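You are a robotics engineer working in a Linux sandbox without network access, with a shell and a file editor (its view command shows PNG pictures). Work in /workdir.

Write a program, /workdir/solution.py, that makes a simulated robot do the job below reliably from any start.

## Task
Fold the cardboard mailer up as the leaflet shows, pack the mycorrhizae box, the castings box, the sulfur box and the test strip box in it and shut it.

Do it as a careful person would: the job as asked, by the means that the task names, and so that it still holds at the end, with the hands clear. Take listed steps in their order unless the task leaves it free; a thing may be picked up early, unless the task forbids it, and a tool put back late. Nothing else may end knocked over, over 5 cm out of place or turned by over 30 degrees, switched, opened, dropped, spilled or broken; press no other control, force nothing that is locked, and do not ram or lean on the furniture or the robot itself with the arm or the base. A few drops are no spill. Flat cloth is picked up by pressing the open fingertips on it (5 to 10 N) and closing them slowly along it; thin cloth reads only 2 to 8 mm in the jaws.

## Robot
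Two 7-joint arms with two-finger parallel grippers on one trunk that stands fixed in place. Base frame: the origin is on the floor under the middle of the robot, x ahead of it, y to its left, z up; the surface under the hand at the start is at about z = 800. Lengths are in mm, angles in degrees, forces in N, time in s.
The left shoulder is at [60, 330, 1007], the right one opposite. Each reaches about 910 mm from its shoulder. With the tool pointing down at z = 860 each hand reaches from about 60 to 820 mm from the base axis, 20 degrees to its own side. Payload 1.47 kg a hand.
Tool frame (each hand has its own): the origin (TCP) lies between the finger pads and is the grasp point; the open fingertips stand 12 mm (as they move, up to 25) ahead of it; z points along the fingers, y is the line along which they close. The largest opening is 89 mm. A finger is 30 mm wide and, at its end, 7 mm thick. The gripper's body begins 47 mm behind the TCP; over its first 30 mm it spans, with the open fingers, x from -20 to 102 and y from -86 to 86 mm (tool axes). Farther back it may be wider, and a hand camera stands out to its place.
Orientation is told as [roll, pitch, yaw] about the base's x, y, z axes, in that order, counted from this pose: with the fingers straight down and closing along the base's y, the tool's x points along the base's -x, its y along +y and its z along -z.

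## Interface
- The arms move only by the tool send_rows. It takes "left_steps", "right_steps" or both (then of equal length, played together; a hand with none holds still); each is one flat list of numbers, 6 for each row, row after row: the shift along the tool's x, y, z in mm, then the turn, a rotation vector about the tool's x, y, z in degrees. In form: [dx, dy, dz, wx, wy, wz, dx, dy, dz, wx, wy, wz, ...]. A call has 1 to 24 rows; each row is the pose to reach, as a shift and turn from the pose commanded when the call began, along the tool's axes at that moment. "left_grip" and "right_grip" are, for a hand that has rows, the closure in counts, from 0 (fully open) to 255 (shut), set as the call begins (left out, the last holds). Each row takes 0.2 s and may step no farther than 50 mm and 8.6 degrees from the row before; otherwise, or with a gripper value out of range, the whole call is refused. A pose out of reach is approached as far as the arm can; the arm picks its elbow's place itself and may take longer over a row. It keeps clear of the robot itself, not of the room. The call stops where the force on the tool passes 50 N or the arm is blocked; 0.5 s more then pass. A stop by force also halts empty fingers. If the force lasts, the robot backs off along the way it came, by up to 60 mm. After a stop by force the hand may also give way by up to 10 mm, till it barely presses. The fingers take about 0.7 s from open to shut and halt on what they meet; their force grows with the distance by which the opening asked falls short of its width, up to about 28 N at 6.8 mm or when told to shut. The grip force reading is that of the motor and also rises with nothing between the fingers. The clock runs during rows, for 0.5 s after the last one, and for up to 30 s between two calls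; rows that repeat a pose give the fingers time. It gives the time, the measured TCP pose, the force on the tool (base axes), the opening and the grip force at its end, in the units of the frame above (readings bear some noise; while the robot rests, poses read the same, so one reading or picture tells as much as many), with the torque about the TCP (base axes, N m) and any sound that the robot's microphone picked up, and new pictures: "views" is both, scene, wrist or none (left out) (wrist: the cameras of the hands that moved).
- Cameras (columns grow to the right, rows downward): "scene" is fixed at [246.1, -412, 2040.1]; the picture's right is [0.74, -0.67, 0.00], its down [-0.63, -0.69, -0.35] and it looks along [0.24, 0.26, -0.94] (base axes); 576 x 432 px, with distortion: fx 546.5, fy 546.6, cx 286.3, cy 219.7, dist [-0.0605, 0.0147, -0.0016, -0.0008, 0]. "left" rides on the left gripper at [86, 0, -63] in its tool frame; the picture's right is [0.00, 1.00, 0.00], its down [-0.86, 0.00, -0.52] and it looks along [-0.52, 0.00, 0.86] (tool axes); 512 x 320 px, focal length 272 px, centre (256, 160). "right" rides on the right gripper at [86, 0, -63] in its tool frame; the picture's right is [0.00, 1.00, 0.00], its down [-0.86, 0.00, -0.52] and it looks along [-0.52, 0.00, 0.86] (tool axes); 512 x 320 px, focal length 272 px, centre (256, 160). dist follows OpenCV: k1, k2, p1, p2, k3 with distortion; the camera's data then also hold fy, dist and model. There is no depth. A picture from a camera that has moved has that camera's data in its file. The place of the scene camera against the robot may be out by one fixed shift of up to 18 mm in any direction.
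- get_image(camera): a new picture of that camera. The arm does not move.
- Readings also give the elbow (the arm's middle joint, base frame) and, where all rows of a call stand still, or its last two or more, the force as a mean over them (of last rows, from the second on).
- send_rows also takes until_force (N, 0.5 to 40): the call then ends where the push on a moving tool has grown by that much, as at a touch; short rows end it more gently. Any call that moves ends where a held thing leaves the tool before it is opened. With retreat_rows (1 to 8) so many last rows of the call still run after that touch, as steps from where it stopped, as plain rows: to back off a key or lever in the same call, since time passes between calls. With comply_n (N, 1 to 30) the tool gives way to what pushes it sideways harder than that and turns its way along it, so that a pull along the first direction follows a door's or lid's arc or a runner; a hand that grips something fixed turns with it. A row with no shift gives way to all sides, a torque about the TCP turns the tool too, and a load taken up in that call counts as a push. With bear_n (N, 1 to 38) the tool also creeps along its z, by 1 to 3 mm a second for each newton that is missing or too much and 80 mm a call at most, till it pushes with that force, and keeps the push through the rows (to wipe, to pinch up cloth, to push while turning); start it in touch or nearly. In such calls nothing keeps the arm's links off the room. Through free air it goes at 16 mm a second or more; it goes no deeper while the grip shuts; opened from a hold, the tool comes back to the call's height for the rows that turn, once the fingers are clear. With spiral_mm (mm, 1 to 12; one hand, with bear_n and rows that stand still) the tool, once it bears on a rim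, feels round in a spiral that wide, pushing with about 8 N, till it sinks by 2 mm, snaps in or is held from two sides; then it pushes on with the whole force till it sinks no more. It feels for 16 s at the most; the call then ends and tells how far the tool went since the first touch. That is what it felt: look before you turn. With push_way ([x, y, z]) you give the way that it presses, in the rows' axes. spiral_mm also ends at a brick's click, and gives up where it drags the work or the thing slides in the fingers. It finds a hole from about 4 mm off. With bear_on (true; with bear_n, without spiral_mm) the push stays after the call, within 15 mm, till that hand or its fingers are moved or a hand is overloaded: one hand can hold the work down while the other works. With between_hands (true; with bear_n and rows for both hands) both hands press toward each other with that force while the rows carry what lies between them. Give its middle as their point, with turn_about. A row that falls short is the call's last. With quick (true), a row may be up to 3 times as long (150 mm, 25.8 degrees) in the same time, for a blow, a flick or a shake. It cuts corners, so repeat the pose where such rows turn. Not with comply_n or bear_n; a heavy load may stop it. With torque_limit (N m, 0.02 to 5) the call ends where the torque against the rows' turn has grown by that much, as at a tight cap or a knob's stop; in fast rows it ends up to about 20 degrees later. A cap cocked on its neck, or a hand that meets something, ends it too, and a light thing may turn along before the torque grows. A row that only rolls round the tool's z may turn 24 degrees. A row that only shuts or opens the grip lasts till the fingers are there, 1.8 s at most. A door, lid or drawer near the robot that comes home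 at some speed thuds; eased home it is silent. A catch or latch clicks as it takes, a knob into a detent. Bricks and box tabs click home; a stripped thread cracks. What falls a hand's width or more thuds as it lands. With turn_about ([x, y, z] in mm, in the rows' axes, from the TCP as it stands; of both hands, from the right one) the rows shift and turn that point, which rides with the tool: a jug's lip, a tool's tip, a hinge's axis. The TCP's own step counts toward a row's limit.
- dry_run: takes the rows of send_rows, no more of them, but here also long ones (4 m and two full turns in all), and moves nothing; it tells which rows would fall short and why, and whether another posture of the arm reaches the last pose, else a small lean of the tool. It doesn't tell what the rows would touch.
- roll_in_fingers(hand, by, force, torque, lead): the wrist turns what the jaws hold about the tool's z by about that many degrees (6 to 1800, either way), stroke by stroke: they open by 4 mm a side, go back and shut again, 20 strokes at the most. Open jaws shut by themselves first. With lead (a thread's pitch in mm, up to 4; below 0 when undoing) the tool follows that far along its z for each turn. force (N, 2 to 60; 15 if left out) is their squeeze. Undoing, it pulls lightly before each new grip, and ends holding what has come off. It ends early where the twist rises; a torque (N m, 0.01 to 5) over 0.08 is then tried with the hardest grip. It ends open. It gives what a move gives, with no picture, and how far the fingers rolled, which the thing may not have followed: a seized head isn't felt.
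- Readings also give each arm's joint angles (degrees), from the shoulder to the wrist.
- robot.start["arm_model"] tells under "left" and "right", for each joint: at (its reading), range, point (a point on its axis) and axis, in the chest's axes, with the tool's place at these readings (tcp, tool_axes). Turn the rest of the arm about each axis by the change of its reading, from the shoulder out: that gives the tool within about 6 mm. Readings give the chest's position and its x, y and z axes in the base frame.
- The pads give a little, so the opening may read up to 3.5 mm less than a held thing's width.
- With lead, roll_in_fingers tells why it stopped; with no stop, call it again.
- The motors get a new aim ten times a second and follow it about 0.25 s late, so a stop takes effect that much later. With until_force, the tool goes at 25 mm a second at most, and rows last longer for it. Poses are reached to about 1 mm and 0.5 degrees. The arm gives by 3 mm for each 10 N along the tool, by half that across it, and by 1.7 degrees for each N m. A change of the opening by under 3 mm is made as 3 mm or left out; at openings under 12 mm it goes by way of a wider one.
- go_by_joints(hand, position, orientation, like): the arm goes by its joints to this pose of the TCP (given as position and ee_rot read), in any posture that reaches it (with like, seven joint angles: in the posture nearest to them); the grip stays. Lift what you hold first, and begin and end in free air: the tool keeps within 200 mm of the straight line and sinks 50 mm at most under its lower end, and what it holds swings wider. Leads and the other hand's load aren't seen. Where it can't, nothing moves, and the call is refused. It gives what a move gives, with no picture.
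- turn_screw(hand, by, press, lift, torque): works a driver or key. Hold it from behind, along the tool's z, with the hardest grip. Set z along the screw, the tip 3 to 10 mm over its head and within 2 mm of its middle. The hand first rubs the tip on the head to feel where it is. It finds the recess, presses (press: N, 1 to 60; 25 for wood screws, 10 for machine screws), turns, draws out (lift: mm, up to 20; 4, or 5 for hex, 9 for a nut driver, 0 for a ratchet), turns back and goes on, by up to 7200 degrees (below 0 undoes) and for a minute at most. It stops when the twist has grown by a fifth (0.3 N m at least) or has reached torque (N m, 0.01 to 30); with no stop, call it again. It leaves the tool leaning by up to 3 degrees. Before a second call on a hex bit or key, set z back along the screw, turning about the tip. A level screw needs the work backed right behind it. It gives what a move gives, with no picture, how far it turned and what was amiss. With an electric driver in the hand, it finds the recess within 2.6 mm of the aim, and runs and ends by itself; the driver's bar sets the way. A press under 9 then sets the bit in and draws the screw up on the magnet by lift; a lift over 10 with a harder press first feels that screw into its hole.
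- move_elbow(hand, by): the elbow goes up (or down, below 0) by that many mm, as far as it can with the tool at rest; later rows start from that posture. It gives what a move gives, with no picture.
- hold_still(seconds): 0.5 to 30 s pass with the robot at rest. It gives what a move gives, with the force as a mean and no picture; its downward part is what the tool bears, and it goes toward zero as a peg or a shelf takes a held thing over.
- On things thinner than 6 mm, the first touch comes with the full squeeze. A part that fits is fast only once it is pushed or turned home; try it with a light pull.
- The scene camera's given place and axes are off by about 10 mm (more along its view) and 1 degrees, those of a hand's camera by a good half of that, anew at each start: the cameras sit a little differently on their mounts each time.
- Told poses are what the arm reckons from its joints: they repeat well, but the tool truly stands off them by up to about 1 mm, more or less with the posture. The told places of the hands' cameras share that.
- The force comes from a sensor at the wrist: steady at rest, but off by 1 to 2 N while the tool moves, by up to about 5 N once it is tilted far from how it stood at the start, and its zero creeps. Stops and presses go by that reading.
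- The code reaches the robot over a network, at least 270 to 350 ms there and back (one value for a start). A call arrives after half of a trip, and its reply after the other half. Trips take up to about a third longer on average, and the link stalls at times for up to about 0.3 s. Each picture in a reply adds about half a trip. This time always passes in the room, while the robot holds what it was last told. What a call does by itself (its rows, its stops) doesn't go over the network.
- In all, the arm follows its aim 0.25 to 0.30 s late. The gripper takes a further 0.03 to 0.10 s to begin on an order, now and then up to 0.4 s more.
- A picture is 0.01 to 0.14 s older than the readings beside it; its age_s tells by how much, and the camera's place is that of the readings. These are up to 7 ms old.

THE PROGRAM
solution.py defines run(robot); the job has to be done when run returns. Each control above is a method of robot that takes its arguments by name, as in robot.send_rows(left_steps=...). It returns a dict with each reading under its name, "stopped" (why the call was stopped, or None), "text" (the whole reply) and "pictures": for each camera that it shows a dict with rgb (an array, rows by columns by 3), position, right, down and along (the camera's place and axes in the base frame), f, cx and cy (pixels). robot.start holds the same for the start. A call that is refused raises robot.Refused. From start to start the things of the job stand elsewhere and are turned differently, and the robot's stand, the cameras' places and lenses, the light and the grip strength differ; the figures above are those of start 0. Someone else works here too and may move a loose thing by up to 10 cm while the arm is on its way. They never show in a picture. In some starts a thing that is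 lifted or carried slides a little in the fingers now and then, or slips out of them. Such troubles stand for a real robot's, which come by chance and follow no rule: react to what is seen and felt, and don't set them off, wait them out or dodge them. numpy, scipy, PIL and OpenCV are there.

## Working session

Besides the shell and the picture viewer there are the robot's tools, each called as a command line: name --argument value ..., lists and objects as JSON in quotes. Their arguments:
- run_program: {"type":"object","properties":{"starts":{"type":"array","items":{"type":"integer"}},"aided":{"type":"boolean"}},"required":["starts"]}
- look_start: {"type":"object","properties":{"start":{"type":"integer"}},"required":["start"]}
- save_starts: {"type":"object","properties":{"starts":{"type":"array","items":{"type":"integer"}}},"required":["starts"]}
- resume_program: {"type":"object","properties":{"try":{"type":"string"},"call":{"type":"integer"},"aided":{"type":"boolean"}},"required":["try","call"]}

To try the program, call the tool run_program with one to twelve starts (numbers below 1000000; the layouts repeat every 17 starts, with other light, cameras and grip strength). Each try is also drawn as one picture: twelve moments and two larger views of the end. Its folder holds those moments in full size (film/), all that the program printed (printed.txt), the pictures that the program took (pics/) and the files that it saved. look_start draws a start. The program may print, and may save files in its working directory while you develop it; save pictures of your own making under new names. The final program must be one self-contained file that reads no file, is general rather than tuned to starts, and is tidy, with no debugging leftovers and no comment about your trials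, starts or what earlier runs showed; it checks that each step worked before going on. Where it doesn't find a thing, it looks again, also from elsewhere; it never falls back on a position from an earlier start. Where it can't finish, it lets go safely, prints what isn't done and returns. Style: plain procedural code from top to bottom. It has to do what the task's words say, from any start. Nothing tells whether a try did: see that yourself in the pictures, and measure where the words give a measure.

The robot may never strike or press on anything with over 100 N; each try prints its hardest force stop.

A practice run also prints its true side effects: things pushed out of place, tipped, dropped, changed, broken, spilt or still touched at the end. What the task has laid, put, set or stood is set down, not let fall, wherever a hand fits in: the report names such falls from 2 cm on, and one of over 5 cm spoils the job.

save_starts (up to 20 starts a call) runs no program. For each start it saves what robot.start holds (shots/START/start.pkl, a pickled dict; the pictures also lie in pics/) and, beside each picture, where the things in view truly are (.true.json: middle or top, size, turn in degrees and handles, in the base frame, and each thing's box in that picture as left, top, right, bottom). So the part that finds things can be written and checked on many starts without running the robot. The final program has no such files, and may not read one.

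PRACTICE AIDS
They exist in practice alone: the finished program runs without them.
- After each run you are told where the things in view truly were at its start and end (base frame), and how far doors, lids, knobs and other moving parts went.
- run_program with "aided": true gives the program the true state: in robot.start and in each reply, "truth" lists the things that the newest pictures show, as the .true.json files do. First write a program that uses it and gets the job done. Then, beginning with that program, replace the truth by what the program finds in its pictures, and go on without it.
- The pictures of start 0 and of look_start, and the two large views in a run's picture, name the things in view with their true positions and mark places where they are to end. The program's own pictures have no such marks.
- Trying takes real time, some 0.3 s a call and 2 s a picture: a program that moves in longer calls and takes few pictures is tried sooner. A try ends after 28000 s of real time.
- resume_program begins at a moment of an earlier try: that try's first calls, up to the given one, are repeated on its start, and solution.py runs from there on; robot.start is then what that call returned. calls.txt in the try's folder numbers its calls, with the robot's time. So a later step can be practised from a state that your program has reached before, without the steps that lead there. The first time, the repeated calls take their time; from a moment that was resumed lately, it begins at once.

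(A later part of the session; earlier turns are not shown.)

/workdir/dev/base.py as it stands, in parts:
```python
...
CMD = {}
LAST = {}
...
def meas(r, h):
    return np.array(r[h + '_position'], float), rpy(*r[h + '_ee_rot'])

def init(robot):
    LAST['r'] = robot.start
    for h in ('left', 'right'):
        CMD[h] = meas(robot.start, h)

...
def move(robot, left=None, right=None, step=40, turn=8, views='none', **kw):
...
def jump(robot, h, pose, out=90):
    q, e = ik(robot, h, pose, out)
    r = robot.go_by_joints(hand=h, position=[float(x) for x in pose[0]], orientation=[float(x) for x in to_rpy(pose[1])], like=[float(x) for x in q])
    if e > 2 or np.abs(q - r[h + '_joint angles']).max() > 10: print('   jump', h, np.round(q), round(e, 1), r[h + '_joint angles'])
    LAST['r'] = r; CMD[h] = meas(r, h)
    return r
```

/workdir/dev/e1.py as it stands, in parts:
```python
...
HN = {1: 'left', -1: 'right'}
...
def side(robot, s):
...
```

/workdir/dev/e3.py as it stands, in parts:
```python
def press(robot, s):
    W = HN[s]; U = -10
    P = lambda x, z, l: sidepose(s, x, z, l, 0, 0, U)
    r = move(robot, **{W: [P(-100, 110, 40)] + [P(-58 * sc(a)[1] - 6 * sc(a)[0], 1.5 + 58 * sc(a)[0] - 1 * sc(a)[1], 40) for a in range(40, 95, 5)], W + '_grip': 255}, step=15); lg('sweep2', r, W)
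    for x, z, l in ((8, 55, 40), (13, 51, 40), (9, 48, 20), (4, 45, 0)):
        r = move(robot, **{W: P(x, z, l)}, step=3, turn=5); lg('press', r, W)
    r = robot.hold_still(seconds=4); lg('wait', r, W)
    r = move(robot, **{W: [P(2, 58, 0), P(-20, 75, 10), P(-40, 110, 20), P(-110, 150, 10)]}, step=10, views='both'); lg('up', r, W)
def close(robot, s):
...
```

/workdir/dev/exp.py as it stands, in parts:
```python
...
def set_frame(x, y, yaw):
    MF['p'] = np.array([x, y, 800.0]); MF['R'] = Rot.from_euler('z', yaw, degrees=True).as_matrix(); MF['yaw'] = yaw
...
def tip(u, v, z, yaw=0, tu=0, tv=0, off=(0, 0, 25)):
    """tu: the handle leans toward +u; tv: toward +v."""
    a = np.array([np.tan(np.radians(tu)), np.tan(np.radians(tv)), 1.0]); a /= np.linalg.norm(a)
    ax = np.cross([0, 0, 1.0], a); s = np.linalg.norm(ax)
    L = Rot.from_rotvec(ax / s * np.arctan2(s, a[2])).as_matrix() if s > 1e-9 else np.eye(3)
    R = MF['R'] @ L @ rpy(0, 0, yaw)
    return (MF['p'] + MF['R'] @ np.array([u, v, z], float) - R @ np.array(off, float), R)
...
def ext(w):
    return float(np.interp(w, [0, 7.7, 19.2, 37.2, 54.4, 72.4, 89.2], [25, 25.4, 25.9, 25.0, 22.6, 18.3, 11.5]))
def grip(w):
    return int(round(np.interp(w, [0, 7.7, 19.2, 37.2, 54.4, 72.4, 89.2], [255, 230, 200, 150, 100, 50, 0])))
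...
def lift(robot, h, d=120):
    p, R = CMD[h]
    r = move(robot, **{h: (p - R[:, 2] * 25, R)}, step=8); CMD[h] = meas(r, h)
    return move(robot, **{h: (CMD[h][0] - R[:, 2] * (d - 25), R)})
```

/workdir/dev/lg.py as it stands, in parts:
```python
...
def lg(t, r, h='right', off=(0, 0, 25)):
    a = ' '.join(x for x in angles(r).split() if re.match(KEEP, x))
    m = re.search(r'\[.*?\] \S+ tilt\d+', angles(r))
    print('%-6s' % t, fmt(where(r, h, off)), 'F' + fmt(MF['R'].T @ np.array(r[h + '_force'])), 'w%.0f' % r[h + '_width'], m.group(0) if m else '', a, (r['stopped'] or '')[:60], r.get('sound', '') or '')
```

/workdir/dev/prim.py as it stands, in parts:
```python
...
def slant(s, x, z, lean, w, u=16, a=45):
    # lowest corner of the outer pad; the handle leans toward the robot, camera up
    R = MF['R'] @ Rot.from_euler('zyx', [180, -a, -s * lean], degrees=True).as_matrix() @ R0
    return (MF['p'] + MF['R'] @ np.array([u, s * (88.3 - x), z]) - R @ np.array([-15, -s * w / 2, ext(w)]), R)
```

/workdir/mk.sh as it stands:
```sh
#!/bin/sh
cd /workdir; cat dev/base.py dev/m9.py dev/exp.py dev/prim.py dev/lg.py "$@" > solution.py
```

```bash
cd /workdir; for f in e1.py r1.py e2.py e3.py t1.py; do echo "#### $f"; cat dev/$f; done; ls dev runs | head -120
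```

```text
#### e1.py
KEEP = '.*='
HN = {1: 'left', -1: 'right'}
def trick(robot, h, edge, out, rad, pre, yaw, fs, top, w=45, lean2=30, da=4):
    oa = (0, fs * w / 2, ext(w)); d = out = np.array(out, float)
    def at(q, z, lean=6): return tip(q[0], q[1], z, yaw, lean * out[0], lean * out[1], oa)
    e = np.array(edge, float)
    move(robot, **{h: [at(e + 5 * out, 60), at(e + 5 * out, 8)], h + '_grip': grip(w)}); settle(h)
    r = move(robot, **{h: at(e + 5 * out, -1.0)}, step=3); lg('table', r, h, oa)
    def arc(a):
        s, c = sc(a); return at(e - d * rad + d * (rad - pre) * c, -1.0 + (rad - pre) * s, np.interp(a, [20, top], [6, lean2]))
    r = move(robot, **{h: arc(0)}, step=3)
    r = move(robot, **{h: [arc(a) for a in np.arange(da, 21, da)]})
    r = move(robot, **{h: [arc(a) for a in np.arange(20 + da, top + 1, da)]}); lg('arc', r, h, oa)
    s, c = sc(top * 0.4)
    r = move(robot, **{h: [arc(a) for a in np.arange(top, top * 0.6, -da)] + [at(e + 12 * out, rad * s, lean2)]}, step=8); lg('off', r, h, oa)
    return r

def drag(robot, x, y, yaw):
    H = ('left', 'right')
    def both(u, v, z): return {h: tip(u, SIDE[h] * v, z, SIDE[h] * 90) for h in H}
    for h in H: jump(robot, h, both(70, 175, 150)[h])
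    move(robot, **both(68, 160, 10), left_grip=255, right_grip=255)
    for h in H: settle(h)
    r = move(robot, **both(68, 160, -0.8), step=3)
    r = move(robot, **both(59.5, 154.5, -0.8), step=3)
    a = np.r_[MF['p'][:2], MF['yaw']]; b = np.array([x, y, yaw]); P = {h: [] for h in H}
    for k in np.linspace(0, 1, 16)[1:]:
        set_frame(*(a + (b - a) * np.array([k, min(1, 2 * k), min(1, 1.3 * k)])))
        for h in H: P[h].append(both(59.5, 154.5, -0.8)[h])
    r = move(robot, **P, step=8)
    r = move(robot, **{h: [both(66, 158, 2)[h], both(66, 175, 120)[h]] for h in H}, views='both'); lg('up', r); reframe(r)

def front(robot, s):
    o = (0, 0, ext(72)); W, H = HN[s], HN[-s]
    jump(robot, W, tip(-125, s * 220, 170, s * 90)); jump(robot, H, tip(78, -s * 10, 110, -s * 180, 12, 0, o))
    hold(robot, H, 78, -s * 10, -s * 180, 12, 0, n=25)
    trick(robot, W, (-104.8, s * 30), (-1, 0), 156, 7, s * 90, s, 62, da=2, lean2=32)
    def push(a, rr=40, gap=8.5):
        sn, c = sc(a)
        return tip(-52 - rr * c - gap * sn, s * 30, 1.5 + rr * sn - gap * c, s * 90, -np.interp(a, [30, 90, 140], [40, 40, 30]))
    r = move(robot, **{W: [tip(-115, s * 30, 16, s * 90, -35), push(30)], W + '_grip': 255}, step=8); lg('under', r, W)
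    r = lift(robot, H, 80)
    r = move(robot, **{H: tip(10, 0, 70, -s * 180, 18, 0)})
    r = hold(robot, H, 10, 0, -s * 180, 18, 0, n=25, z=45)
    r = move(robot, **{W: [push(b) for b in range(30, 151, 10)]}); lg('push', r, W)
    robot.hold_still(seconds=10)
    r = move(robot, **{W: [push(b) for b in range(140, 69, -10)] + [tip(-110, s * 30, 55, s * 90, -40), tip(-100, s * 180, 130, s * 90)]}, views='both'); lg('rel', r, W); reframe(r)
    lift(robot, H, 130)
    jump(robot, H, tip(0, -s * 230, 170, -s * 90))

def back(robot):
    o = (0, 0, ext(72)); out = MF['R'] @ np.array([0, 1., 0])
    jump(robot, 'right', tip(-15, 0, 130, 0, -15, 0, o))
    r = hold(robot, 'right', -15, 0, 0, -15, 0, n=25, z=20)
    p = lidpose(10)
    r = move(robot, left=[tip(60, 200, 130, 90, 0, 50), (p[0] + 40 * out + [0, 0, 50], p[1]), (p[0] + 25 * out, p[1]), p], step=20, left_grip=255); lg('under', r, 'left')
    r = move(robot, left=[lidpose(a) for a in range(15, 106, 5)]); lg('arc', r, 'left')
    r = move(robot, left=[lidpose(a) for a in range(100, 39, -10)]); lg('rel', r, 'left')
    lift(robot, 'right', 130)
    jump(robot, 'right', tip(0, -160, 130, -270, 0, -20, o))
    r = hold(robot, 'right', 0, -160, -270, 0, -20, n=25)
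    r = move(robot, left=[lidpose(a) for a in range(45, 101, 5)]); lg('arc', r, 'left')
    r = move(robot, left=[lidpose(a) for a in (105, 110, 115, 120, 125, 130, 135, 139)], views='both'); lg('arc', r, 'left')
    r = robot.hold_still(seconds=10)
    p = lidpose(55)
    r = move(robot, left=[lidpose(a) for a in range(135, 54, -10)] + [(p[0] + 70 * out + [0, 0, 30], p[1])], views='both'); lg('rel', r, 'left'); reframe(r)

def middle(robot, s):
    H = HN[-s]
    jump(robot, H, tip(-12, -s * 45, 170, 0, 0, -s * 20))
    return hold(robot, H, -12, -s * 45, 0, 0, -s * 20, w=0, z=20)

def ears(robot, s):
    W = HN[s]; up = np.array([0, 0, 90.])
    for e in (1, -1):
        P = earpath(s, e)
        if e > 0: jump(robot, W, tip(60, s * 200, 120, 0, 0, s * 30))
        r = move(robot, **{W: [(P[0][0] + up + MF['R'] @ [0, s * 40, 0], P[0][1]), (P[0][0] + MF['R'] @ [e * 10, s * 10, 15], P[0][1]), P[0]], W + '_grip': 255}, step=25); lg('ear0', r, W)
        for p in P[1:]:
            r = move(robot, **{W: p}, step=5, turn=5, views='both' if p is P[-1] else 'none'); lg('ear', r, W)
        robot.hold_still(seconds=5)
        r = move(robot, **{W: [P[3], P[2], (P[2][0] + up + MF['R'] @ [0, s * 40, 0], P[2][1])]}, step=15, views='both'); lg('rel', r, W)

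def side(robot, s):
    W, H = HN[s], HN[-s]
    w = 45; oa = (0, s * w / 2, ext(w)); U = -26
    def at(v, z, lean=6): return tip(U, s * v, z, 0, 0, s * lean, oa)
    move(robot, **{W: [at(203.5, 110), at(203.5, 8)], W + '_grip': grip(w)}); settle(W)
    r = move(robot, **{W: at(203.5, -1.0)}, step=3); lg('table', r, W, oa)
    def arc(a):
        sn, c = sc(a); return at(144.5 + 46 * c, -1 + 46 * sn, np.interp(a, [20, 70], [6, 30]))
    r = move(robot, **{W: arc(0)}, step=3)
    r = move(robot, **{W: [arc(a) for a in range(5, 61, 5)]}); lg('arc', r, W, oa)
    r = move(robot, **{W: sidepose(s, *chainpt(5, 65, 32), 35, w, 1, U)}, step=4); lg('deep', r, W, oa)
    for A in ((10, 20, 30, 40, 50, 60), (70, 80, 90, 95)):
        r = move(robot, **{W: [sidepose(s, *chainpt(a, 65, 32), 35, w, 1, np.interp(a, [5, 50], [U, -10])) for a in A]}); lg('sweep', r, W, oa)
    robot.hold_still(seconds=5)
    r = move(robot, **{W: [sidepose(s, *chainpt(a, 55, 32), 35, w, 1, -10) for a in (80, 65)] + [sidepose(s, -50, 110, 35, w, 1, -10), sidepose(s, -105, 115, 38, 40, -1, -10)]}, views='both'); lg('rel', r, W, oa)

#### r1.py
def run(robot):
    global KEEP
    init(robot); frame_truth(robot)
    drag(robot, 515, 25, 0); front(robot, -1); back(robot)
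    KEEP = 'B=|F=|lfe|lbe|llw'
    lift(robot, 'right', 150)
    middle(robot, 1); ears(robot, 1)
    KEEP = 'B=|F=|rfe|rbe|rlw'
    lift(robot, 'right', 150); jump(robot, 'right', tip(0, -230, 170))
    middle(robot, -1); ears(robot, -1)
    KEEP = 'B=|F=|row|rwt|riw|rfe|rbe'
    side(robot, -1)
#### e2.py
KEEP = 'B=|F=|row|rwt|riw|rfe|rbe'
HN = {1: 'left', -1: 'right'}
def pinch(robot, s):
    global KEEP
    K = KEEP; KEEP = 'B=|F=|lfe|lbe'; H = HN[s]
    def P(v, z, w=0): return tip(1.5, s * v, z, 0, -10, 0, (0, 0, ext(w)))
    r = move(robot, **{H: [P(88, 110, 45), P(88, 80, 45)], H + '_grip': grip(45)})
    r = move(robot, **{H: P(88, 10, 45)}, step=15); lg('over', r, H)
    r = move(robot, **{H: [P(85, 10)] * 3, H + '_grip': grip(14)}); lg('narrow', r, H)
    r = move(robot, **{H: [P(85, 21)] * 2}); lg('raise', r, H)
    r = move(robot, **{H: [P(85, 21)] * 3, H + '_grip': 255}); lg('shut', r, H)
    for z in (15, 10, 5, 2):
        r = move(robot, **{H: [P(85, z)]}, step=3); lg('down', r, H)
    KEEP = K
def roll(robot, s):
    W, H = HN[s], HN[-s]
    w = 17; oi = (0, -s * w / 2, ext(w)); L = 35; U = -12
    r = move(robot, **{W: [sidepose(s, -66 * sc(a)[1], 1.5 + 66 * sc(a)[0], L, w, -1, U) for a in range(45, 95, 5)], W + '_grip': grip(w)}, step=8); lg('sweep2', r, W, oi)
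    for x, z, l in ((12.5, 61, L), (14, 56, L), (13, 52, L), (8, 52, L), (7, 48, 30), (8, 43, 20), (10, 36, 8), (11.5, 20, 0)):
        r = move(robot, **{W: sidepose(s, x, z, l, w, -1, U)}, step=3, turn=5, views='both' if z in (20, 52, 43) else 'none'); lg('roll', r, W, oi)
        if r['stopped'] and 'held' not in r['stopped']: return
    for w in (10, 0):
        r = move(robot, **{W: [sidepose(s, 3.3, 20, 0, 10, 0, U)] * 3, W + '_grip': grip(w)}); lg('close', r, W)
    r = move(robot, **{W: [CMD[W]] * 3, W + '_grip': grip(30)}); lg('open', r, W)
    r = move(robot, **{W: sidepose(s, 3, 120, 0, 30, 0, U)}, views='both'); lg('up', r, W)
def run(robot):
    init(robot); set_frame(517, 29.5, 2.7); lift(robot, 'left', 120); pinch(robot, 1); roll(robot, -1)
#### e3.py
def press(robot, s):
    W = HN[s]; U = -10
    P = lambda x, z, l: sidepose(s, x, z, l, 0, 0, U)
    r = move(robot, **{W: [P(-100, 110, 40)] + [P(-58 * sc(a)[1] - 6 * sc(a)[0], 1.5 + 58 * sc(a)[0] - 1 * sc(a)[1], 40) for a in range(40, 95, 5)], W + '_grip': 255}, step=15); lg('sweep2', r, W)
    for x, z, l in ((8, 55, 40), (13, 51, 40), (9, 48, 20), (4, 45, 0)):
        r = move(robot, **{W: P(x, z, l)}, step=3, turn=5); lg('press', r, W)
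    r = robot.hold_still(seconds=4); lg('wait', r, W)
    r = move(robot, **{W: [P(2, 58, 0), P(-20, 75, 10), P(-40, 110, 20), P(-110, 150, 10)]}, step=10, views='both'); lg('up', r, W)
def close(robot, s):
    W = HN[s]
    w = 30; oa = (-15, -s * w / 2, ext(w)); om = (-15, 0, 25.5)
    P = lambda x, z, l, w=30: slant(s, x, z, l, w)
    def A(a, r=47): 
        sn, c = sc(a); return P(-r * c - 1.5 * sn, 1.5 + r * sn - 1.5 * c, 30)
    jump(robot, W, P(-90, 120, 30))
    r = move(robot, **{W: [P(-85, 90, 30), P(-52, 34, 30)], W + '_grip': grip(w)}, step=15); lg('near', r, W, oa)
    r = move(robot, **{W: [A(a) for a in range(40, 91, 10)]}, step=5); lg('sweep', r, W, oa)
    r = move(robot, **{W: [P(-1.5, 45, 0), P(-1.5, 18, 0)]}, step=3, turn=5); lg('roll', r, W, oa)
    r = move(robot, **{W: [P(-1.5, 17, 0, 22), P(-1.5, 16, 0, 14)] + [P(-1.5, 16, 0, 12)], W + '_grip': grip(12)}); lg('narrow', r, W, om)
    for k in range(3):
        r = move(robot, **{W: P(-1.5, -1, 0, 10)}, step=4); lg('palm', r, W, om)
        r = move(robot, **{W: [P(-1.5, -1, 0, 10)] * 3, W + '_grip': 255}); lg('shut', r, W, om); heard = r['heard']
        r = move(robot, **{W: [P(-1.5, -1, 0, 10)] * 3, W + '_grip': grip(15)}); lg('relax', r, W, om); heard += r['heard']
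        if 'click' in heard: break
def clamp(robot, s):
    W = HN[s]
    r = move(robot, **{W: [slant(s, -1.5, -1, 0, 10)] * 3, W + '_grip': 255}); lg('clamp', r, W)
def unclamp(robot, s):
    W = HN[s]
    r = move(robot, **{W: [slant(s, -1.5, 12, 0, 10)] * 3, W + '_grip': grip(24)})
    r = move(robot, **{W: [slant(s, -1.5, 70, 0, 10), slant(s, -90, 120, 20, 10)]}, views='both'); lg('up', r, W)
#### t1.py
def run(robot):
    global KEEP
    KEEP = 'B=|F=|low|lwt|liw|lfe|lbe'
    init(robot); set_frame(514.4, 29, 2.5)
    move(robot, right=[slant(-1, -1.5, 70, 0, 10), slant(-1, -1.5, 14, 0, 10), slant(-1, -1.5, -1, 0, 10)], step=10); clamp(robot, -1)
    move(robot, left=[CMD['left']] * 3, left_grip=grip(25)); r = lift(robot, 'left', 110); lg('lift', r, 'left')
    side(robot, 1); press(robot, 1); close(robot, 1); unclamp(robot, 1); unclamp(robot, -1)
dev:
base.py
c1.py
e1.py
e2.py
e3.py
exp.py
geo_fit.py
gm.py
lg.py
m9.py
model.py
mont.py
prim.py
r1.py
rect.py
t1.py
top.py
true_poses.npy

runs:
002_start0
003_start0
004_start13
005_start13
006_start13
007_start13
008_start13
009_start13
010_start13
011_start13
012_start13
013_start13
014_start13
015_start13
016_start13
017_start13
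018_start1
019_start13
020_start13
021_start1
022_start1
023_start1
024_start9
025_start9
026_start9
027_start9
028_start9
029_start9
030_start9
031_start9
032_start9
033_start9
034_start9
035_start9
036_start9
037_start9
038_start9
039_start9
040_start9
041_start9
042_start9
043_start9
044_start9
045_start9
046_start9
047_start9
048_start9
049_start9
050_start9
051_start9
052_start9
053_start9
```

```bash
cd /workdir; cat runs/052_start9/printed.txt | cut -c1-220; tail -30 runs/052_start9/calls.txt | cut -c1-160; ls runs/052_start9/pics | tail -8; cat runs/053_start9/printed.txt | cut -c1-220
```

```text
near   (17.2,-142.4,34.9) F(-1.0,-2.6,4.4) w30 [514, 29, 801] 3 tilt0 rbe=82.2 riw=61 row=51.7 rwt=57.4  
sweep  (16.3,-90.7,48.2) F(0.4,-1.0,-0.1) w30 [514, 29, 802] 2 tilt0 rbe=89.1 riw=54.5 row=87.9 rwt=46.8  
roll   (16.4,-90.5,45.1) F(-0.0,-1.1,0.7) w30 [514, 29, 802] 2 tilt0 rbe=89.3 riw=68.5 row=88.9 rwt=53.6  
roll   (16.4,-90.6,30.3) F(0.3,-0.4,1.5) w30 [514, 29, 802] 3 tilt0 rbe=89.3 riw=79.1 row=88.9 rwt=63.4  
roll   (16.0,-91.0,17.4) F(0.2,-0.3,0.6) w30 [514, 29, 802] 3 tilt0 B=83.3 rbe=89.2 riw=84.8 row=88.5 rwt=67.8  
close  (16.1,-80.9,15.6) F(0.3,-0.3,0.2) w18 [514, 29, 802] 3 tilt0 rbe=89.4 riw=96.2 row=89.5 rwt=71.2  
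close  (16.7,-83.8,15.8) F(-0.1,-0.3,-0.1) w12 [515, 29, 802] 3 tilt0 rbe=89.4 riw=106.2 row=89.6 rwt=70.2  
close  (17.0,-83.8,13.1) F(1.3,0.1,2.3) w12 [515, 29, 801] 3 tilt0 rbe=89.4 riw=106 row=89.6 rwt=70.6 stopped in row 3 (right hand): the held thing left the tool; 
close  (15.6,-83.2,8.8) F(0.9,-0.2,1.6) w15 [514, 29, 802] 3 tilt0 rbe=89.4 riw=106.3 row=89.6 rwt=70.2  
close  (15.3,-82.8,7.9) F(-0.7,-1.5,8.2) w15 [514, 29, 802] 3 tilt0 rbe=89.4 riw=105.8 row=89.7 rwt=70.6  
close  (15.1,-82.8,7.5) F(-1.0,-1.9,15.4) w15 [514, 29, 802] 3 tilt0 rbe=89.4 riw=105.2 row=89.6 rwt=71  
close  (15.4,-85.1,7.1) F(-0.1,-1.3,15.3) w10 [514, 29, 802] 3 tilt0 rbe=89.5 riw=109.8 row=89.9 rwt=70.3  
   NOTE heard: click [[173.6, -57.0, -111.1, 122.2, 64.7, -73.9, -58.9]]
open   (26.0,-84.2,22.8) F(0.4,-0.0,-0.4) w30 [515, 29, 802] 3 tilt0 rbe=89.4 riw=93.9 row=89.4 rwt=85.3  
up     (26.2,-84.7,101.0) F(0.4,-0.2,-0.4) w30 [514, 29, 802] 3 tilt0 rbe=89.4 riw=93.9 row=89.4 rwt=85.3  
122 332.2 s send_rows
123 335.8 s send_rows
124 337.9 s send_rows
125 340.0 s send_rows
126 341.5 s send_rows
127 342.9 s send_rows
128 344.4 s send_rows
129 345.8 s send_rows
130 347.3 s send_rows
131 348.8 s send_rows
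132 350.1 s send_rows
133 351.6 s send_rows
134 353.2 s send_rows
135 354.6 s send_rows
136 356.5 s send_rows
137 360.9 s go_by_joints
138 363.5 s send_rows
139 367.5 s send_rows
140 369.5 s send_rows
141 371.3 s send_rows
142 372.9 s send_rows
143 374.3 s send_rows
144 375.7 s send_rows
145 377.0 s send_rows
146 378.4 s send_rows
147 379.8 s send_rows
148 381.6 s send_rows
149 383.0 s send_rows
150 384.5 s send_rows
151 385.8 s send_rows
187_right.json
187_right.png
187_scene.json
187_scene.png
191_right.json
191_right.png
191_scene.json
191_scene.png
clamp  (26.8,-85.0,17.2) F(1.1,-2.2,14.4) w10 [514, 29, 802] 3 tilt0 lbe=90.2 lfe=90.1  
lift   (-15.3,85.6,120.8) F(-0.3,-0.1,-0.2) w25 [514, 31, 802] 3 tilt0 B=87.8 F=89.4  
table  (-25.5,203.4,0.3) F(-0.7,0.0,3.0) w45 [514, 32, 802] 3 tilt0 B=87.9 lfe=88.8  
arc    (-24.0,172.7,43.7) F(-3.2,9.7,11.9) w46 [515, 27, 802] 2 tilt0 B=88.2 lfe=88.7 liw=55.4 lwt=1.8  
deep   (-25.2,160.7,39.6) F(-0.8,2.3,2.8) w46 [515, 28, 802] 3 tilt0 B=88.3 lfe=88.7 liw=72.4 lwt=8.7  
sweep  (-9.4,100.1,81.9) F(-0.0,-0.1,0.0) w45 [514, 29, 802] 3 tilt0 B=88.3 F=89.4 lbe=83.7 lfe=88.7  
sweep  (-10.2,52.1,74.0) F(0.0,0.0,0.0) w45 [514, 30, 802] 3 tilt0 B=88.3 lbe=83.7 lfe=88.7  
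rel    (-9.8,226.6,90.4) F(-0.0,-0.4,-0.2) w45 [514, 31, 802] 3 tilt0 B=88.4 F=89.4 liw=35  
sweep2 (-10.4,94.0,60.5) F(-0.2,-0.3,0.1) w0 [514, 31, 802] 3 tilt0 lbe=83.7 lfe=88.7  
press  (-10.0,80.1,56.1) F(-0.0,-0.1,0.0) w0 [514, 32, 802] 3 tilt0 lbe=83.7 lfe=88.7  
press  (-9.8,75.2,51.9) F(-0.0,-0.2,-0.2) w0 [514, 32, 802] 3 tilt0 lbe=83.7 lfe=88.7  
press  (-9.8,78.8,48.3) F(-0.1,-0.1,-0.2) w0 [514, 32, 802] 3 tilt0 lbe=83.7 lfe=88.7  
press  (-10.0,84.1,45.1) F(0.0,0.1,-0.1) w0 [514, 32, 802] 3 tilt0 lbe=83.7 lfe=79.9  
wait   (-10.1,84.2,45.2) F(0.1,0.1,0.0) w0 [514, 32, 802] 3 tilt0 lbe=83.7 lfe=79.9  
up     (-9.9,198.4,149.6) F(0.2,-0.5,-0.3) w0 [514, 32, 802] 3 tilt0 B=88.5 F=89.4 liw=35  
   jump left [  65.  -15.  -51.  136.  170.   -3. -145.] 0.0 [61.9, -14.3, -45.7, 136.2, 161.1, -2.5, -134.4]
near   (16.1,139.5,34.6) F(0.1,-0.0,-0.1) w30 [514, 32, 802] 3 tilt0 lbe=83.7 lfe=79.9 liw=35  
sweep  (15.9,88.3,48.7) F(0.3,-0.1,-0.2) w30 [514, 32, 802] 3 tilt0 B=87.8 lbe=83.7 lfe=79.9  
   NOTE left hand out of reach, approached as far as the arm can: row 6 (row 6: the arm would meet the other arm; short by 4.0 mm and 7.0 degrees) the left forearm leant on something, up to 36 N stopped in row 7 (right h
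roll   (22.8,91.6,53.6) F(1.1,0.5,1.7) w30 [513, 32, 802] 3 tilt0 lbe=83.7 lfe=79.9 stopped in row 7 (right hand): the arm was blocked (hand on  
   NOTE left hand out of reach, approached as far as the arm can: row 1 (row 1: the arm would meet the other arm; short by 19.0 mm and 5.0 degrees) the left forearm leant on something, up to 14 N
narrow (22.6,76.3,54.9) F(0.3,-0.2,-0.2) w13 [513, 32, 802] 3 tilt0 lbe=83.7 lfe=79.9  
   NOTE the left forearm leant on something, up to 13 N stopped in row 1 (left hand): the arm was blocked (forearm on the other arm); the commanded pose is now the measured one
palm   (22.8,76.6,55.3) F(-0.3,0.1,-0.8) w13 [513, 31, 802] 3 tilt0 lbe=83.7 lfe=79.9 stopped in row 1 (left hand): the arm was blocked (forearm o 
   NOTE left hand out of reach, approached as far as the arm can: row 1 (row 1: the arm would meet the other arm; short by 28.0 mm and 4.0 degrees) the left forearm leant on something, up to 20 N
shut   (24.6,76.8,57.0) F(0.9,-0.2,0.4) w0 [512, 32, 802] 3 tilt0 lbe=83.7 lfe=79.9  
   NOTE the left forearm leant on something, up to 13 N
relax  (24.5,76.5,57.0) F(0.2,-0.0,-0.3) w15 [511, 32, 802] 3 tilt0 lbe=83.7 lfe=79.9  
   NOTE the left forearm leant on something, up to 10 N
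palm   (24.6,76.5,57.1) F(0.3,-0.1,-0.2) w15 [511, 32, 802] 3 tilt0 lbe=83.7 lfe=79.9  
   NOTE the left forearm leant on something, up to 10 N
shut   (22.7,75.6,55.5) F(0.2,-0.4,-0.4) w0 [512, 32, 802] 3 tilt0 lbe=83.7 lfe=79.9  
   NOTE the left forearm leant on something, up to 14 N
relax  (23.5,76.9,56.2) F(0.8,0.2,0.4) w15 [513, 30, 802] 3 tilt0 lbe=83.7 lfe=79.9  
   NOTE the left forearm leant on something, up to 12 N
palm   (23.7,76.7,56.5) F(0.4,-0.2,0.0) w15 [513, 30, 802] 3 tilt0 lbe=83.7 lfe=79.9  
   NOTE the left forearm leant on something, up to 12 N
shut   (23.6,76.5,56.5) F(0.3,-0.1,-0.2) w0 [513, 31, 802] 3 tilt0 lbe=83.7 lfe=79.9  
   NOTE the left forearm leant on something, up to 10 N
relax  (23.8,76.4,56.6) F(0.1,-0.1,-0.2) w15 [513, 31, 802] 3 tilt0 lbe=83.7 lfe=79.9  
   NOTE the left forearm leant on something, up to 10 N
   NOTE left hand out of reach, approached as far as the arm can: row 4 (row 4: joint 1 at its end (1 is at the shoulder); short by 11.0 mm and 2.0 degrees)
up     (30.6,145.2,155.9) F(0.2,-0.1,-0.3) w24 [513, 31, 802] 3 tilt0 B=88.4 F=89.5  
up     (27.1,-175.6,138.1) F(-0.1,0.3,-0.5) w23 [513, 31, 801] 3 tilt0 lbe=83.7 lfe=79.9 liw=34.8  
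```

View /workdir/runs/052_start9/film.png

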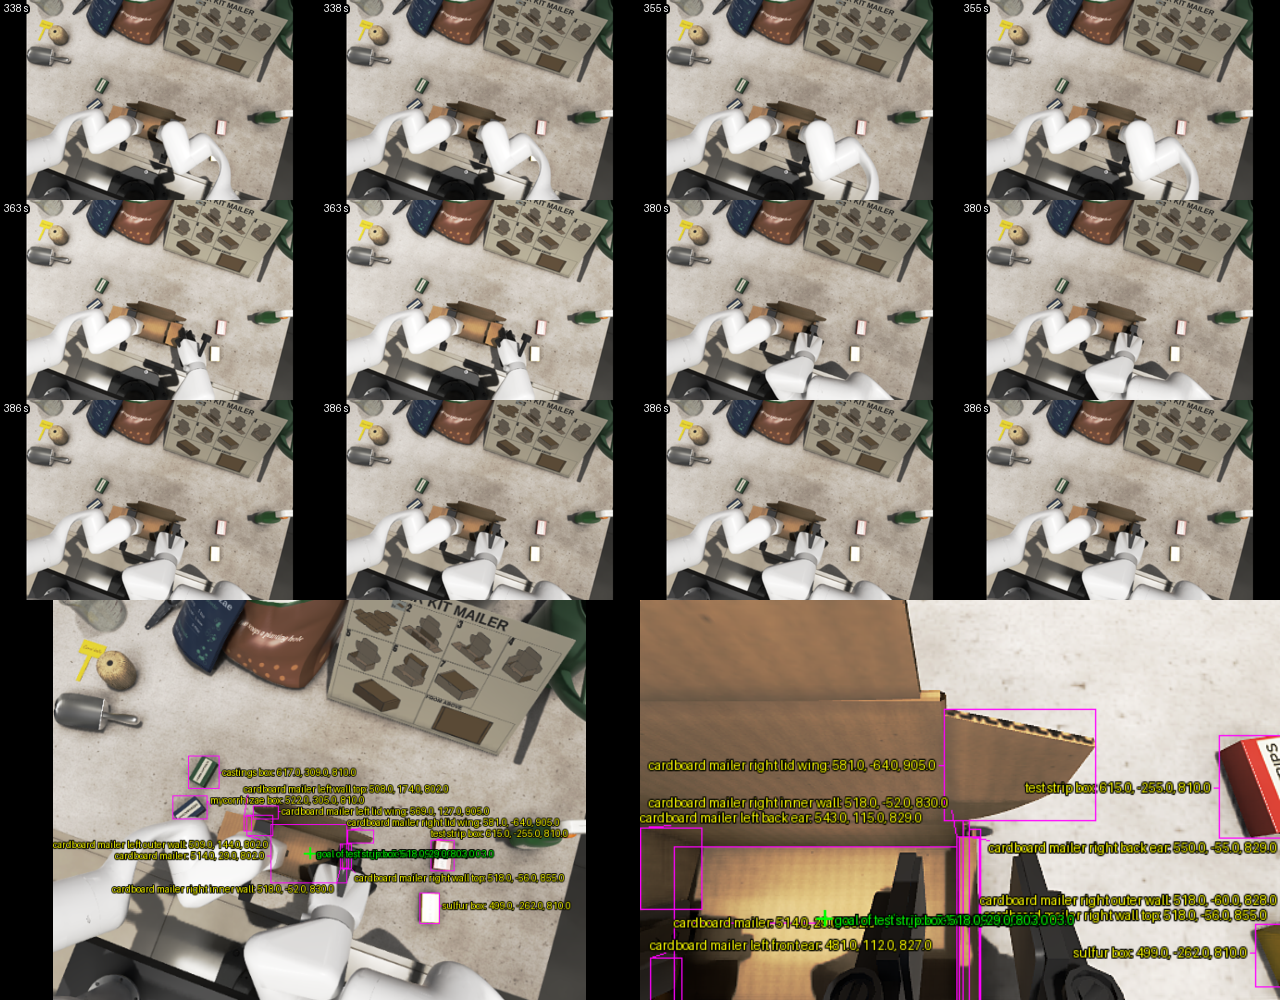

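```bash
cd /workdir; cat >> dev/e3.py <<'E'
def vclamp(robot, s, n=22):
    H = HN[s]
    def P(z, w=0): return tip(-5, s * 85, z, 0, -8, 0, (0, 0, ext(w)))
    jump(robot, H, P(150, 30))
    r = move(robot, **{H: [P(90, 30), P(25, 30)], H + '_grip': grip(30)}, step=20); lg('over', r, H)
    r = move(robot, **{H: [P(25)] * 4, H + '_grip': 255}); lg('shut', r, H)
    r = move(robot, **{H: [CMD[H]] * 5}, bear_n=n, bear_on=True); lg('bear', r, H)
def vunclamp(robot, s):
    H = HN[s]; settle_soft(H)
    r = move(robot, **{H: [CMD[H]] * 3, H + '_grip': grip(25)})
    return lift(robot, H, 130)
def settle_soft(h): CMD[h] = meas(LAST['r'], h)
E
cat > dev/t1.py <<'E'
def run(robot):
    global KEEP
    KEEP = 'B=|F=|low|lwt|liw|lfe|lbe'
    init(robot); set_frame(514.4, 29, 2.5)
    move(robot, left=[CMD['left']] * 3, left_grip=grip(25)); r = lift(robot, 'left', 110); lg('lift', r, 'left')
    move(robot, left=tip(-20, 200, 130))
    vclamp(robot, -1)
    side(robot, 1); press(robot, 1); close(robot, 1)
    r = move(robot, left=[slant(1, -1.5, 12, 0, 10)] * 3, left_grip=grip(24))
    r = move(robot, left=[slant(1, -1.5, 70, 0, 10), slant(1, -20, 110, 0, 10)], views='both'); lg('up', r, 'left')
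    r = vunclamp(robot, -1); lg('free', r)
E
./mk.sh dev/e1.py dev/e3.py dev/t1.py
```

```text
(no output)
```

resume_program --try "052_start9" --call 151 --aided true

```text
start 9: the program ran to its end; ended at 489 s after 43 calls; force stops 0; side effects: none; picture: runs/054_start9/film.png
truly, at the start (base frame, mm): cardboard mailer middle [599.0, 67.0, 801.0], turned -100.0 degrees; mycorrhizae box middle [522.0, 305.0, 810.0], turned -31.0 degrees; cardboard mailer inside top [603.0, 66.0, 803.0], turned -100.0 degrees; castings box middle [617.0, 309.0, 810.0], turned -9.0 degrees; sulfur box middle [499.0, -262.0, 810.0], turned 16.0 degrees; test strip box middle [615.0, -255.0, 810.0], turned 11.0 degrees; cardboard mailer right front ear middle [505.0, -26.0, 801.0], turned to -0.0 degrees (shut 90.0, open 0.0); cardboard mailer right inner wall middle [569.0, -105.0, 801.0], turned to -0.0 degrees (shut 90.0, open 0.0); cardboard mailer right wall top middle [574.0, -76.0, 801.0], turned to -0.0 degrees (shut 90.0, open 0.0); cardboard mailer right outer wall middle [579.0, -47.0, 801.0], turned to -0.0 degrees (shut 90.0, open 0.0); cardboard mailer front wall middle [522.0, 80.0, 801.0], turned to 0.0 degrees (shut 90.0, open 0.0); cardboard mailer right back ear middle [656.0, -52.0, 801.0], turned to 0.0 degrees (shut 90.0, open 0.0); cardboard mailer back wall middle [676.0, 53.0, 801.0], turned to -0.0 degrees (shut 90.0, open 0.0); cardboard mailer left front ear middle [542.0, 185.0, 801.0], turned to -0.0 degrees (shut 90.0, open 0.0); cardboard mailer right lid wing middle [735.0, -55.0, 801.0], turned to 0.0 degrees (shut 90.0, open 0.0); cardboard mailer lid middle [751.0, 40.0, 801.0], turned to -0.0 degrees (shut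 90.0, open 0.0)
truly, at the end (base frame, mm): cardboard mailer middle [530.0, 32.0, 801.0], turned -88.0 degrees; mycorrhizae box middle [522.0, 305.0, 810.0], turned -31.0 degrees; cardboard mailer inside top [534.0, 32.0, 803.0], turned -88.0 degrees; castings box middle [617.0, 309.0, 810.0], turned -9.0 degrees; sulfur box middle [499.0, -262.0, 810.0], turned 16.0 degrees; test strip box middle [615.0, -255.0, 810.0], turned 11.0 degrees; cardboard mailer left lid wing middle [573.0, 129.0, 905.0], turned to 10.1 degrees (shut 90.0, open 0.0); cardboard mailer right lid wing middle [583.0, -62.0, 905.0], turned to 0.1 degrees (shut 90.0, open 0.0); cardboard mailer right wall top middle [533.0, -53.0, 855.0], turned to 86.8 degrees (shut 90.0, open 0.0); cardboard mailer left front ear middle [496.0, 123.0, 826.0], turned to 71.4 degrees (shut 90.0, open 0.0); cardboard mailer left back ear middle [556.0, 126.0, 826.0], turned to 67.2 degrees (shut 90.0, open 0.0); cardboard mailer lid middle [580.0, 34.0, 904.0], turned to -0.5 degrees (shut 90.0, open 0.0); cardboard mailer tuck flap middle [579.0, 34.0, 977.0], turned to -0.7 degrees (shut 90.0, open 0.0); cardboard mailer right front ear middle [504.0, -54.0, 826.0], turned to 89.4 degrees (shut 90.0, open 0.0); cardboard mailer right inner wall middle [533.0, -50.0, 829.0], turned to 92.4 degrees (shut 90.0, open 0.0); cardboard mailer right outer wall middle [533.0, -57.0, 828.0], turned to 89.5 degrees (shut 90.0, open 0.0)
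truly, parts that move: cardboard mailer right front ear turns from 90 (shut) to 0 (open) degrees: -0 at the start, -0 to 89.5 on the way, 89.4 at the end; cardboard mailer right inner wall turns from 90 (shut) to 0 (open) degrees: -0 at the start, -0 to 95.5 on the way, 92.4 at the end; cardboard mailer right wall top turns from 90 (shut) to 0 (open) degrees: -0 at the start, -0 to 87.8 on the way, 86.8 at the end; cardboard mailer right outer wall turns from 90 (shut) to 0 (open) degrees: -0 at the start, -0 to 90.4 on the way, 89.5 at the end; cardboard mailer front wall turns from 90 (shut) to 0 (open) degrees: 0 at the start, 0 to 91.5 on the way, 91 at the end; cardboard mailer right back ear turns from 90 (shut) to 0 (open) degrees: 0 at the start, 0 to 89.9 on the way, 89.4 at the end; cardboard mailer back wall turns from 90 (shut) to 0 (open) degrees: -0 at the start, -0 to 91.1 on the way, 91 at the end; cardboard mailer left front ear turns from 90 (shut) to 0 (open) degrees: -0 at the start, -0 to 90 on the way, 71.4 at the end
 liw=75.3 lwt=8.7  
sweep  (-9.6,100.6,80.1) F(-0.0,-0.1,0.0) w45 [527, 30, 801] 2 tilt0 B=88.4 F=89.2 lbe=83.7 lfe=88.7  
sweep  (-9.7,53.4,72.4) F(-0.2,-0.2,-0.3) w45 [527, 30, 801] 2 tilt0 F=89.2 lbe=83.7 lfe=88.7  
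rel    (-10.7,227.4,89.7) F(-0.3,-0.1,0.3) w45 [528, 30, 801] 2 tilt0 B=88.4 F=89.2 liw=36.8  
sweep2 (-10.4,94.6,59.4) F(-0.1,-0.2,-0.1) w0 [528, 30, 801] 2 tilt0 lbe=83.7 lfe=88.7 liw=36.8  
press  (-9.7,81.0,55.1) F(-0.4,0.1,-0.2) w0 [528, 30, 801] 2 tilt0 F=89.2 lbe=83.7 lfe=88.7  
press  (-9.7,76.4,50.2) F(-0.2,-0.3,-0.2) w0 [528, 31, 801] 2 tilt0 F=89.2 lbe=83.7 lfe=87.5  
press  (-9.8,79.4,48.3) F(-0.3,-0.1,0.1) w0 [528, 31, 802] 2 tilt0 F=89.3 lbe=83.7 lfe=77.7  
press  (-9.1,85.7,45.2) F(0.4,0.3,-0.1) w0 [528, 31, 801] 2 tilt0 F=89.3 lbe=83.7 lfe=62.4  
wait   (-9.8,84.9,45.3) F(0.3,-0.2,-0.1) w0 [528, 31, 801] 2 tilt0 F=89.3 lbe=83.7 lfe=65.1  
up     (-10.2,198.9,149.7) F(0.2,-0.1,-0.2) w0 [528, 31, 802] 2 tilt0 B=88.4 F=89.3 liw=36.8  
   jump left [  65.  -15.  -51.  136.  170.   -3. -145.] 0.0 [60.7, -14.2, -44.5, 136.6, 160.0, -1.9, -132.8]
near   (16.0,140.3,34.2) F(0.1,-0.3,0.0) w30 [529, 31, 802] 2 tilt0 lbe=83.7 lfe=71.4 liw=36.7  
sweep  (16.2,89.2,49.4) F(0.4,-0.4,-0.2) w30 [529, 32, 802] 2 tilt0 F=89.3 lbe=83.7 lfe=71.4  
roll   (16.2,88.9,21.6) F(-0.0,-0.1,5.7) w31 [529, 32, 801] 2 tilt0 F=89.3 lbe=102.4 lfe=71.4  
narrow (15.1,82.2,21.1) F(-1.5,-1.2,10.2) w16 [529, 32, 801] 2 tilt0 lbe=101.4 lfe=66.4  
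palm   (17.7,78.2,20.0) F(-3.6,-3.7,42.5) w18 [529, 32, 801] 2 tilt0 F=91 lbe=107 lfe=71.8  
shut   (18.0,78.0,19.9) F(-3.1,-3.6,43.8) w18 [529, 32, 801] 2 tilt0 F=91.3 lbe=107.1 lfe=72.6  
relax  (12.2,72.4,25.5) F(-3.7,-0.4,2.7) w15 [530, 32, 801] 2 tilt0 F=90.7 lbe=94.4 lfe=71.4  
palm   (12.2,72.4,25.5) F(-3.7,-0.4,2.9) w15 [531, 32, 801] 2 tilt0 F=90.7 lbe=93.8 lfe=71.4  
shut   (14.0,73.1,24.8) F(0.2,-0.0,-0.1) w0 [530, 32, 802] 2 tilt0 F=90.7 lbe=83.8 lfe=71.4  
relax  (13.7,73.1,25.0) F(0.2,-0.1,0.0) w15 [530, 32, 802] 2 tilt0 F=90.7 lbe=83.8 lfe=71.4  
palm   (13.7,73.1,25.1) F(0.3,-0.1,-0.2) w15 [530, 32, 802] 2 tilt0 F=90.7 lbe=83.8 lfe=71.4  
shut   (14.3,73.4,25.3) F(0.3,-0.1,-0.2) w0 [530, 32, 802] 2 tilt0 F=90.7 lbe=83.8 lfe=71.4  
relax  (14.0,73.3,25.2) F(0.3,-0.2,0.0) w15 [530, 32, 802] 2 tilt0 F=90.7 lbe=83.8 lfe=71.4  
up     (25.8,102.4,121.1) F(0.6,0.1,0.0) w24 [530, 32, 802] 2 tilt0 B=91.1 F=91.2 lfe=71.4  
free   (-21.2,-84.6,132.6) F(0.3,-0.2,-0.4) w24 [530, 32, 801] 2 tilt0 lbe=67.2 lfe=71.4
```

```bash
cd /workdir; head -12 runs/054_start9/printed.txt | cut -c1-200; grep -n -A8 table runs/042_start9/printed.txt | tail -12| cut -c1-200
```

```text
lift   (-14.4,85.8,120.8) F(0.3,0.1,-0.3) w25 [514, 29, 801] 3 tilt0 lbe=83.9 lfe=88.8  
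over   (-5.7,-84.7,25.1) F(0.2,-0.3,-0.1) w30 [520, 26, 801] 6 tilt0 B=88.1 F=89.2  
shut   (-5.4,-85.7,25.2) F(0.3,-0.4,0.0) w10 [525, 29, 802] 2 tilt0 B=88.3 F=89.2  
bear   (-4.0,-84.6,25.2) F(-10.1,-5.9,19.9) w10 [526, 30, 801] 2 tilt0 B=88.4 F=89.2  
table  (-26.3,203.8,0.3) F(-0.9,-0.2,1.5) w45 [527, 31, 801] 2 tilt0 F=89.2 lfe=88.7  
arc    (-26.1,168.7,42.8) F(-2.0,2.8,5.9) w46 [527, 30, 801] 2 tilt0 F=89.2 lfe=88.7 liw=69.9 lwt=3.6  
deep   (-25.5,160.5,39.3) F(0.7,1.4,2.4) w46 [527, 30, 801] 2 tilt0 F=89.2 lfe=88.7 liw=75.3 lwt=8.7  
sweep  (-9.6,100.6,80.1) F(-0.0,-0.1,0.0) w45 [527, 30, 801] 2 tilt0 B=88.4 F=89.2 lbe=83.7 lfe=88.7  
sweep  (-9.7,53.4,72.4) F(-0.2,-0.2,-0.3) w45 [527, 30, 801] 2 tilt0 F=89.2 lbe=83.7 lfe=88.7  
rel    (-10.7,227.4,89.7) F(-0.3,-0.1,0.3) w45 [528, 30, 801] 2 tilt0 B=88.4 F=89.2 liw=36.8  
sweep2 (-10.4,94.6,59.4) F(-0.1,-0.2,-0.1) w0 [528, 30, 801] 2 tilt0 lbe=83.7 lfe=88.7 liw=36.8  
press  (-9.7,81.0,55.1) F(-0.4,0.1,-0.2) w0 [528, 30, 801] 2 tilt0 F=89.2 lbe=83.7 lfe=88.7  
7-hold   (9.8,-1.4,9.3) F(-4.9,4.3,25.4) w74 [518, 28, 807] 2 tilt6 B=24.2 F=25.7 low=1.8 row=1.6  
8-push   (-21.7,-29.0,31.9) F(-3.6,-0.1,2.2) w0 [518, 28, 801] 2 tilt0 B=23.8 F=134.6 lfe=-0.6 rfe=-0.6  
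9-rel    (-101.0,-179.6,130.5) F(-0.1,0.1,0.1) w0 [518, 28, 801] 2 tilt0 B=23.8 F=79.9 lfe=-1.2 rfe=-1.2  
10-hold   (-13.8,1.8,5.1) F(-9.2,-4.9,22.8) w74 [518, 28, 801] 2 tilt0 B=23 F=79.9 lfe=-1.2 rfe=-1.2  
11-under  (170.3,117.2,14.1) F(0.0,0.2,0.1) w0 [519, 28, 801] 2 tilt0 B=23 F=79.9 lfe=-1.2 rfe=-1.2  
--
44:table  (-25.7,-202.8,0.1) F(0.9,0.2,2.1) w45 [517, 29, 801] 3 tilt0 B=73.8 F=81.7 rfe=87.1  
45-arc    (-26.4,-171.0,43.4) F(-4.1,-7.1,10.5) w46 [517, 30, 801] 3 tilt0 B=73.8 F=81.4 rfe=87.1 riw=62.6 rwt=1.2  
46-deep   (-25.9,-160.1,39.0) F(0.5,-1.4,0.2) w45 [517, 29, 801] 3 tilt0 B=73.8 F=81.3 rfe=87.1 riw=53.8 row=6.7 rwt=8.7  
47-sweep  (-10.5,-100.7,81.3) F(-0.6,-1.3,0.7) w45 [517, 29, 801] 3 tilt0 B=73.8 F=81.2 rfe=87.1 riw=60.7 row=53.8 rwt=11.5  
48-sweep  (-10.1,-52.5,74.4) F(-0.7,-0.2,1.8) w45 [517, 29, 801] 3 tilt0 B=73.8 F=81.2 rbe=89.3 rfe=89.3 riw=62 row=89.4 rwt=11.3  
49-rel    (-11.3,-226.7,89.5) F(0.0,0.5,-0.3) w45 [517, 29, 801] 3 tilt0 B=73.8 F=80.4 riw=33.6  
```

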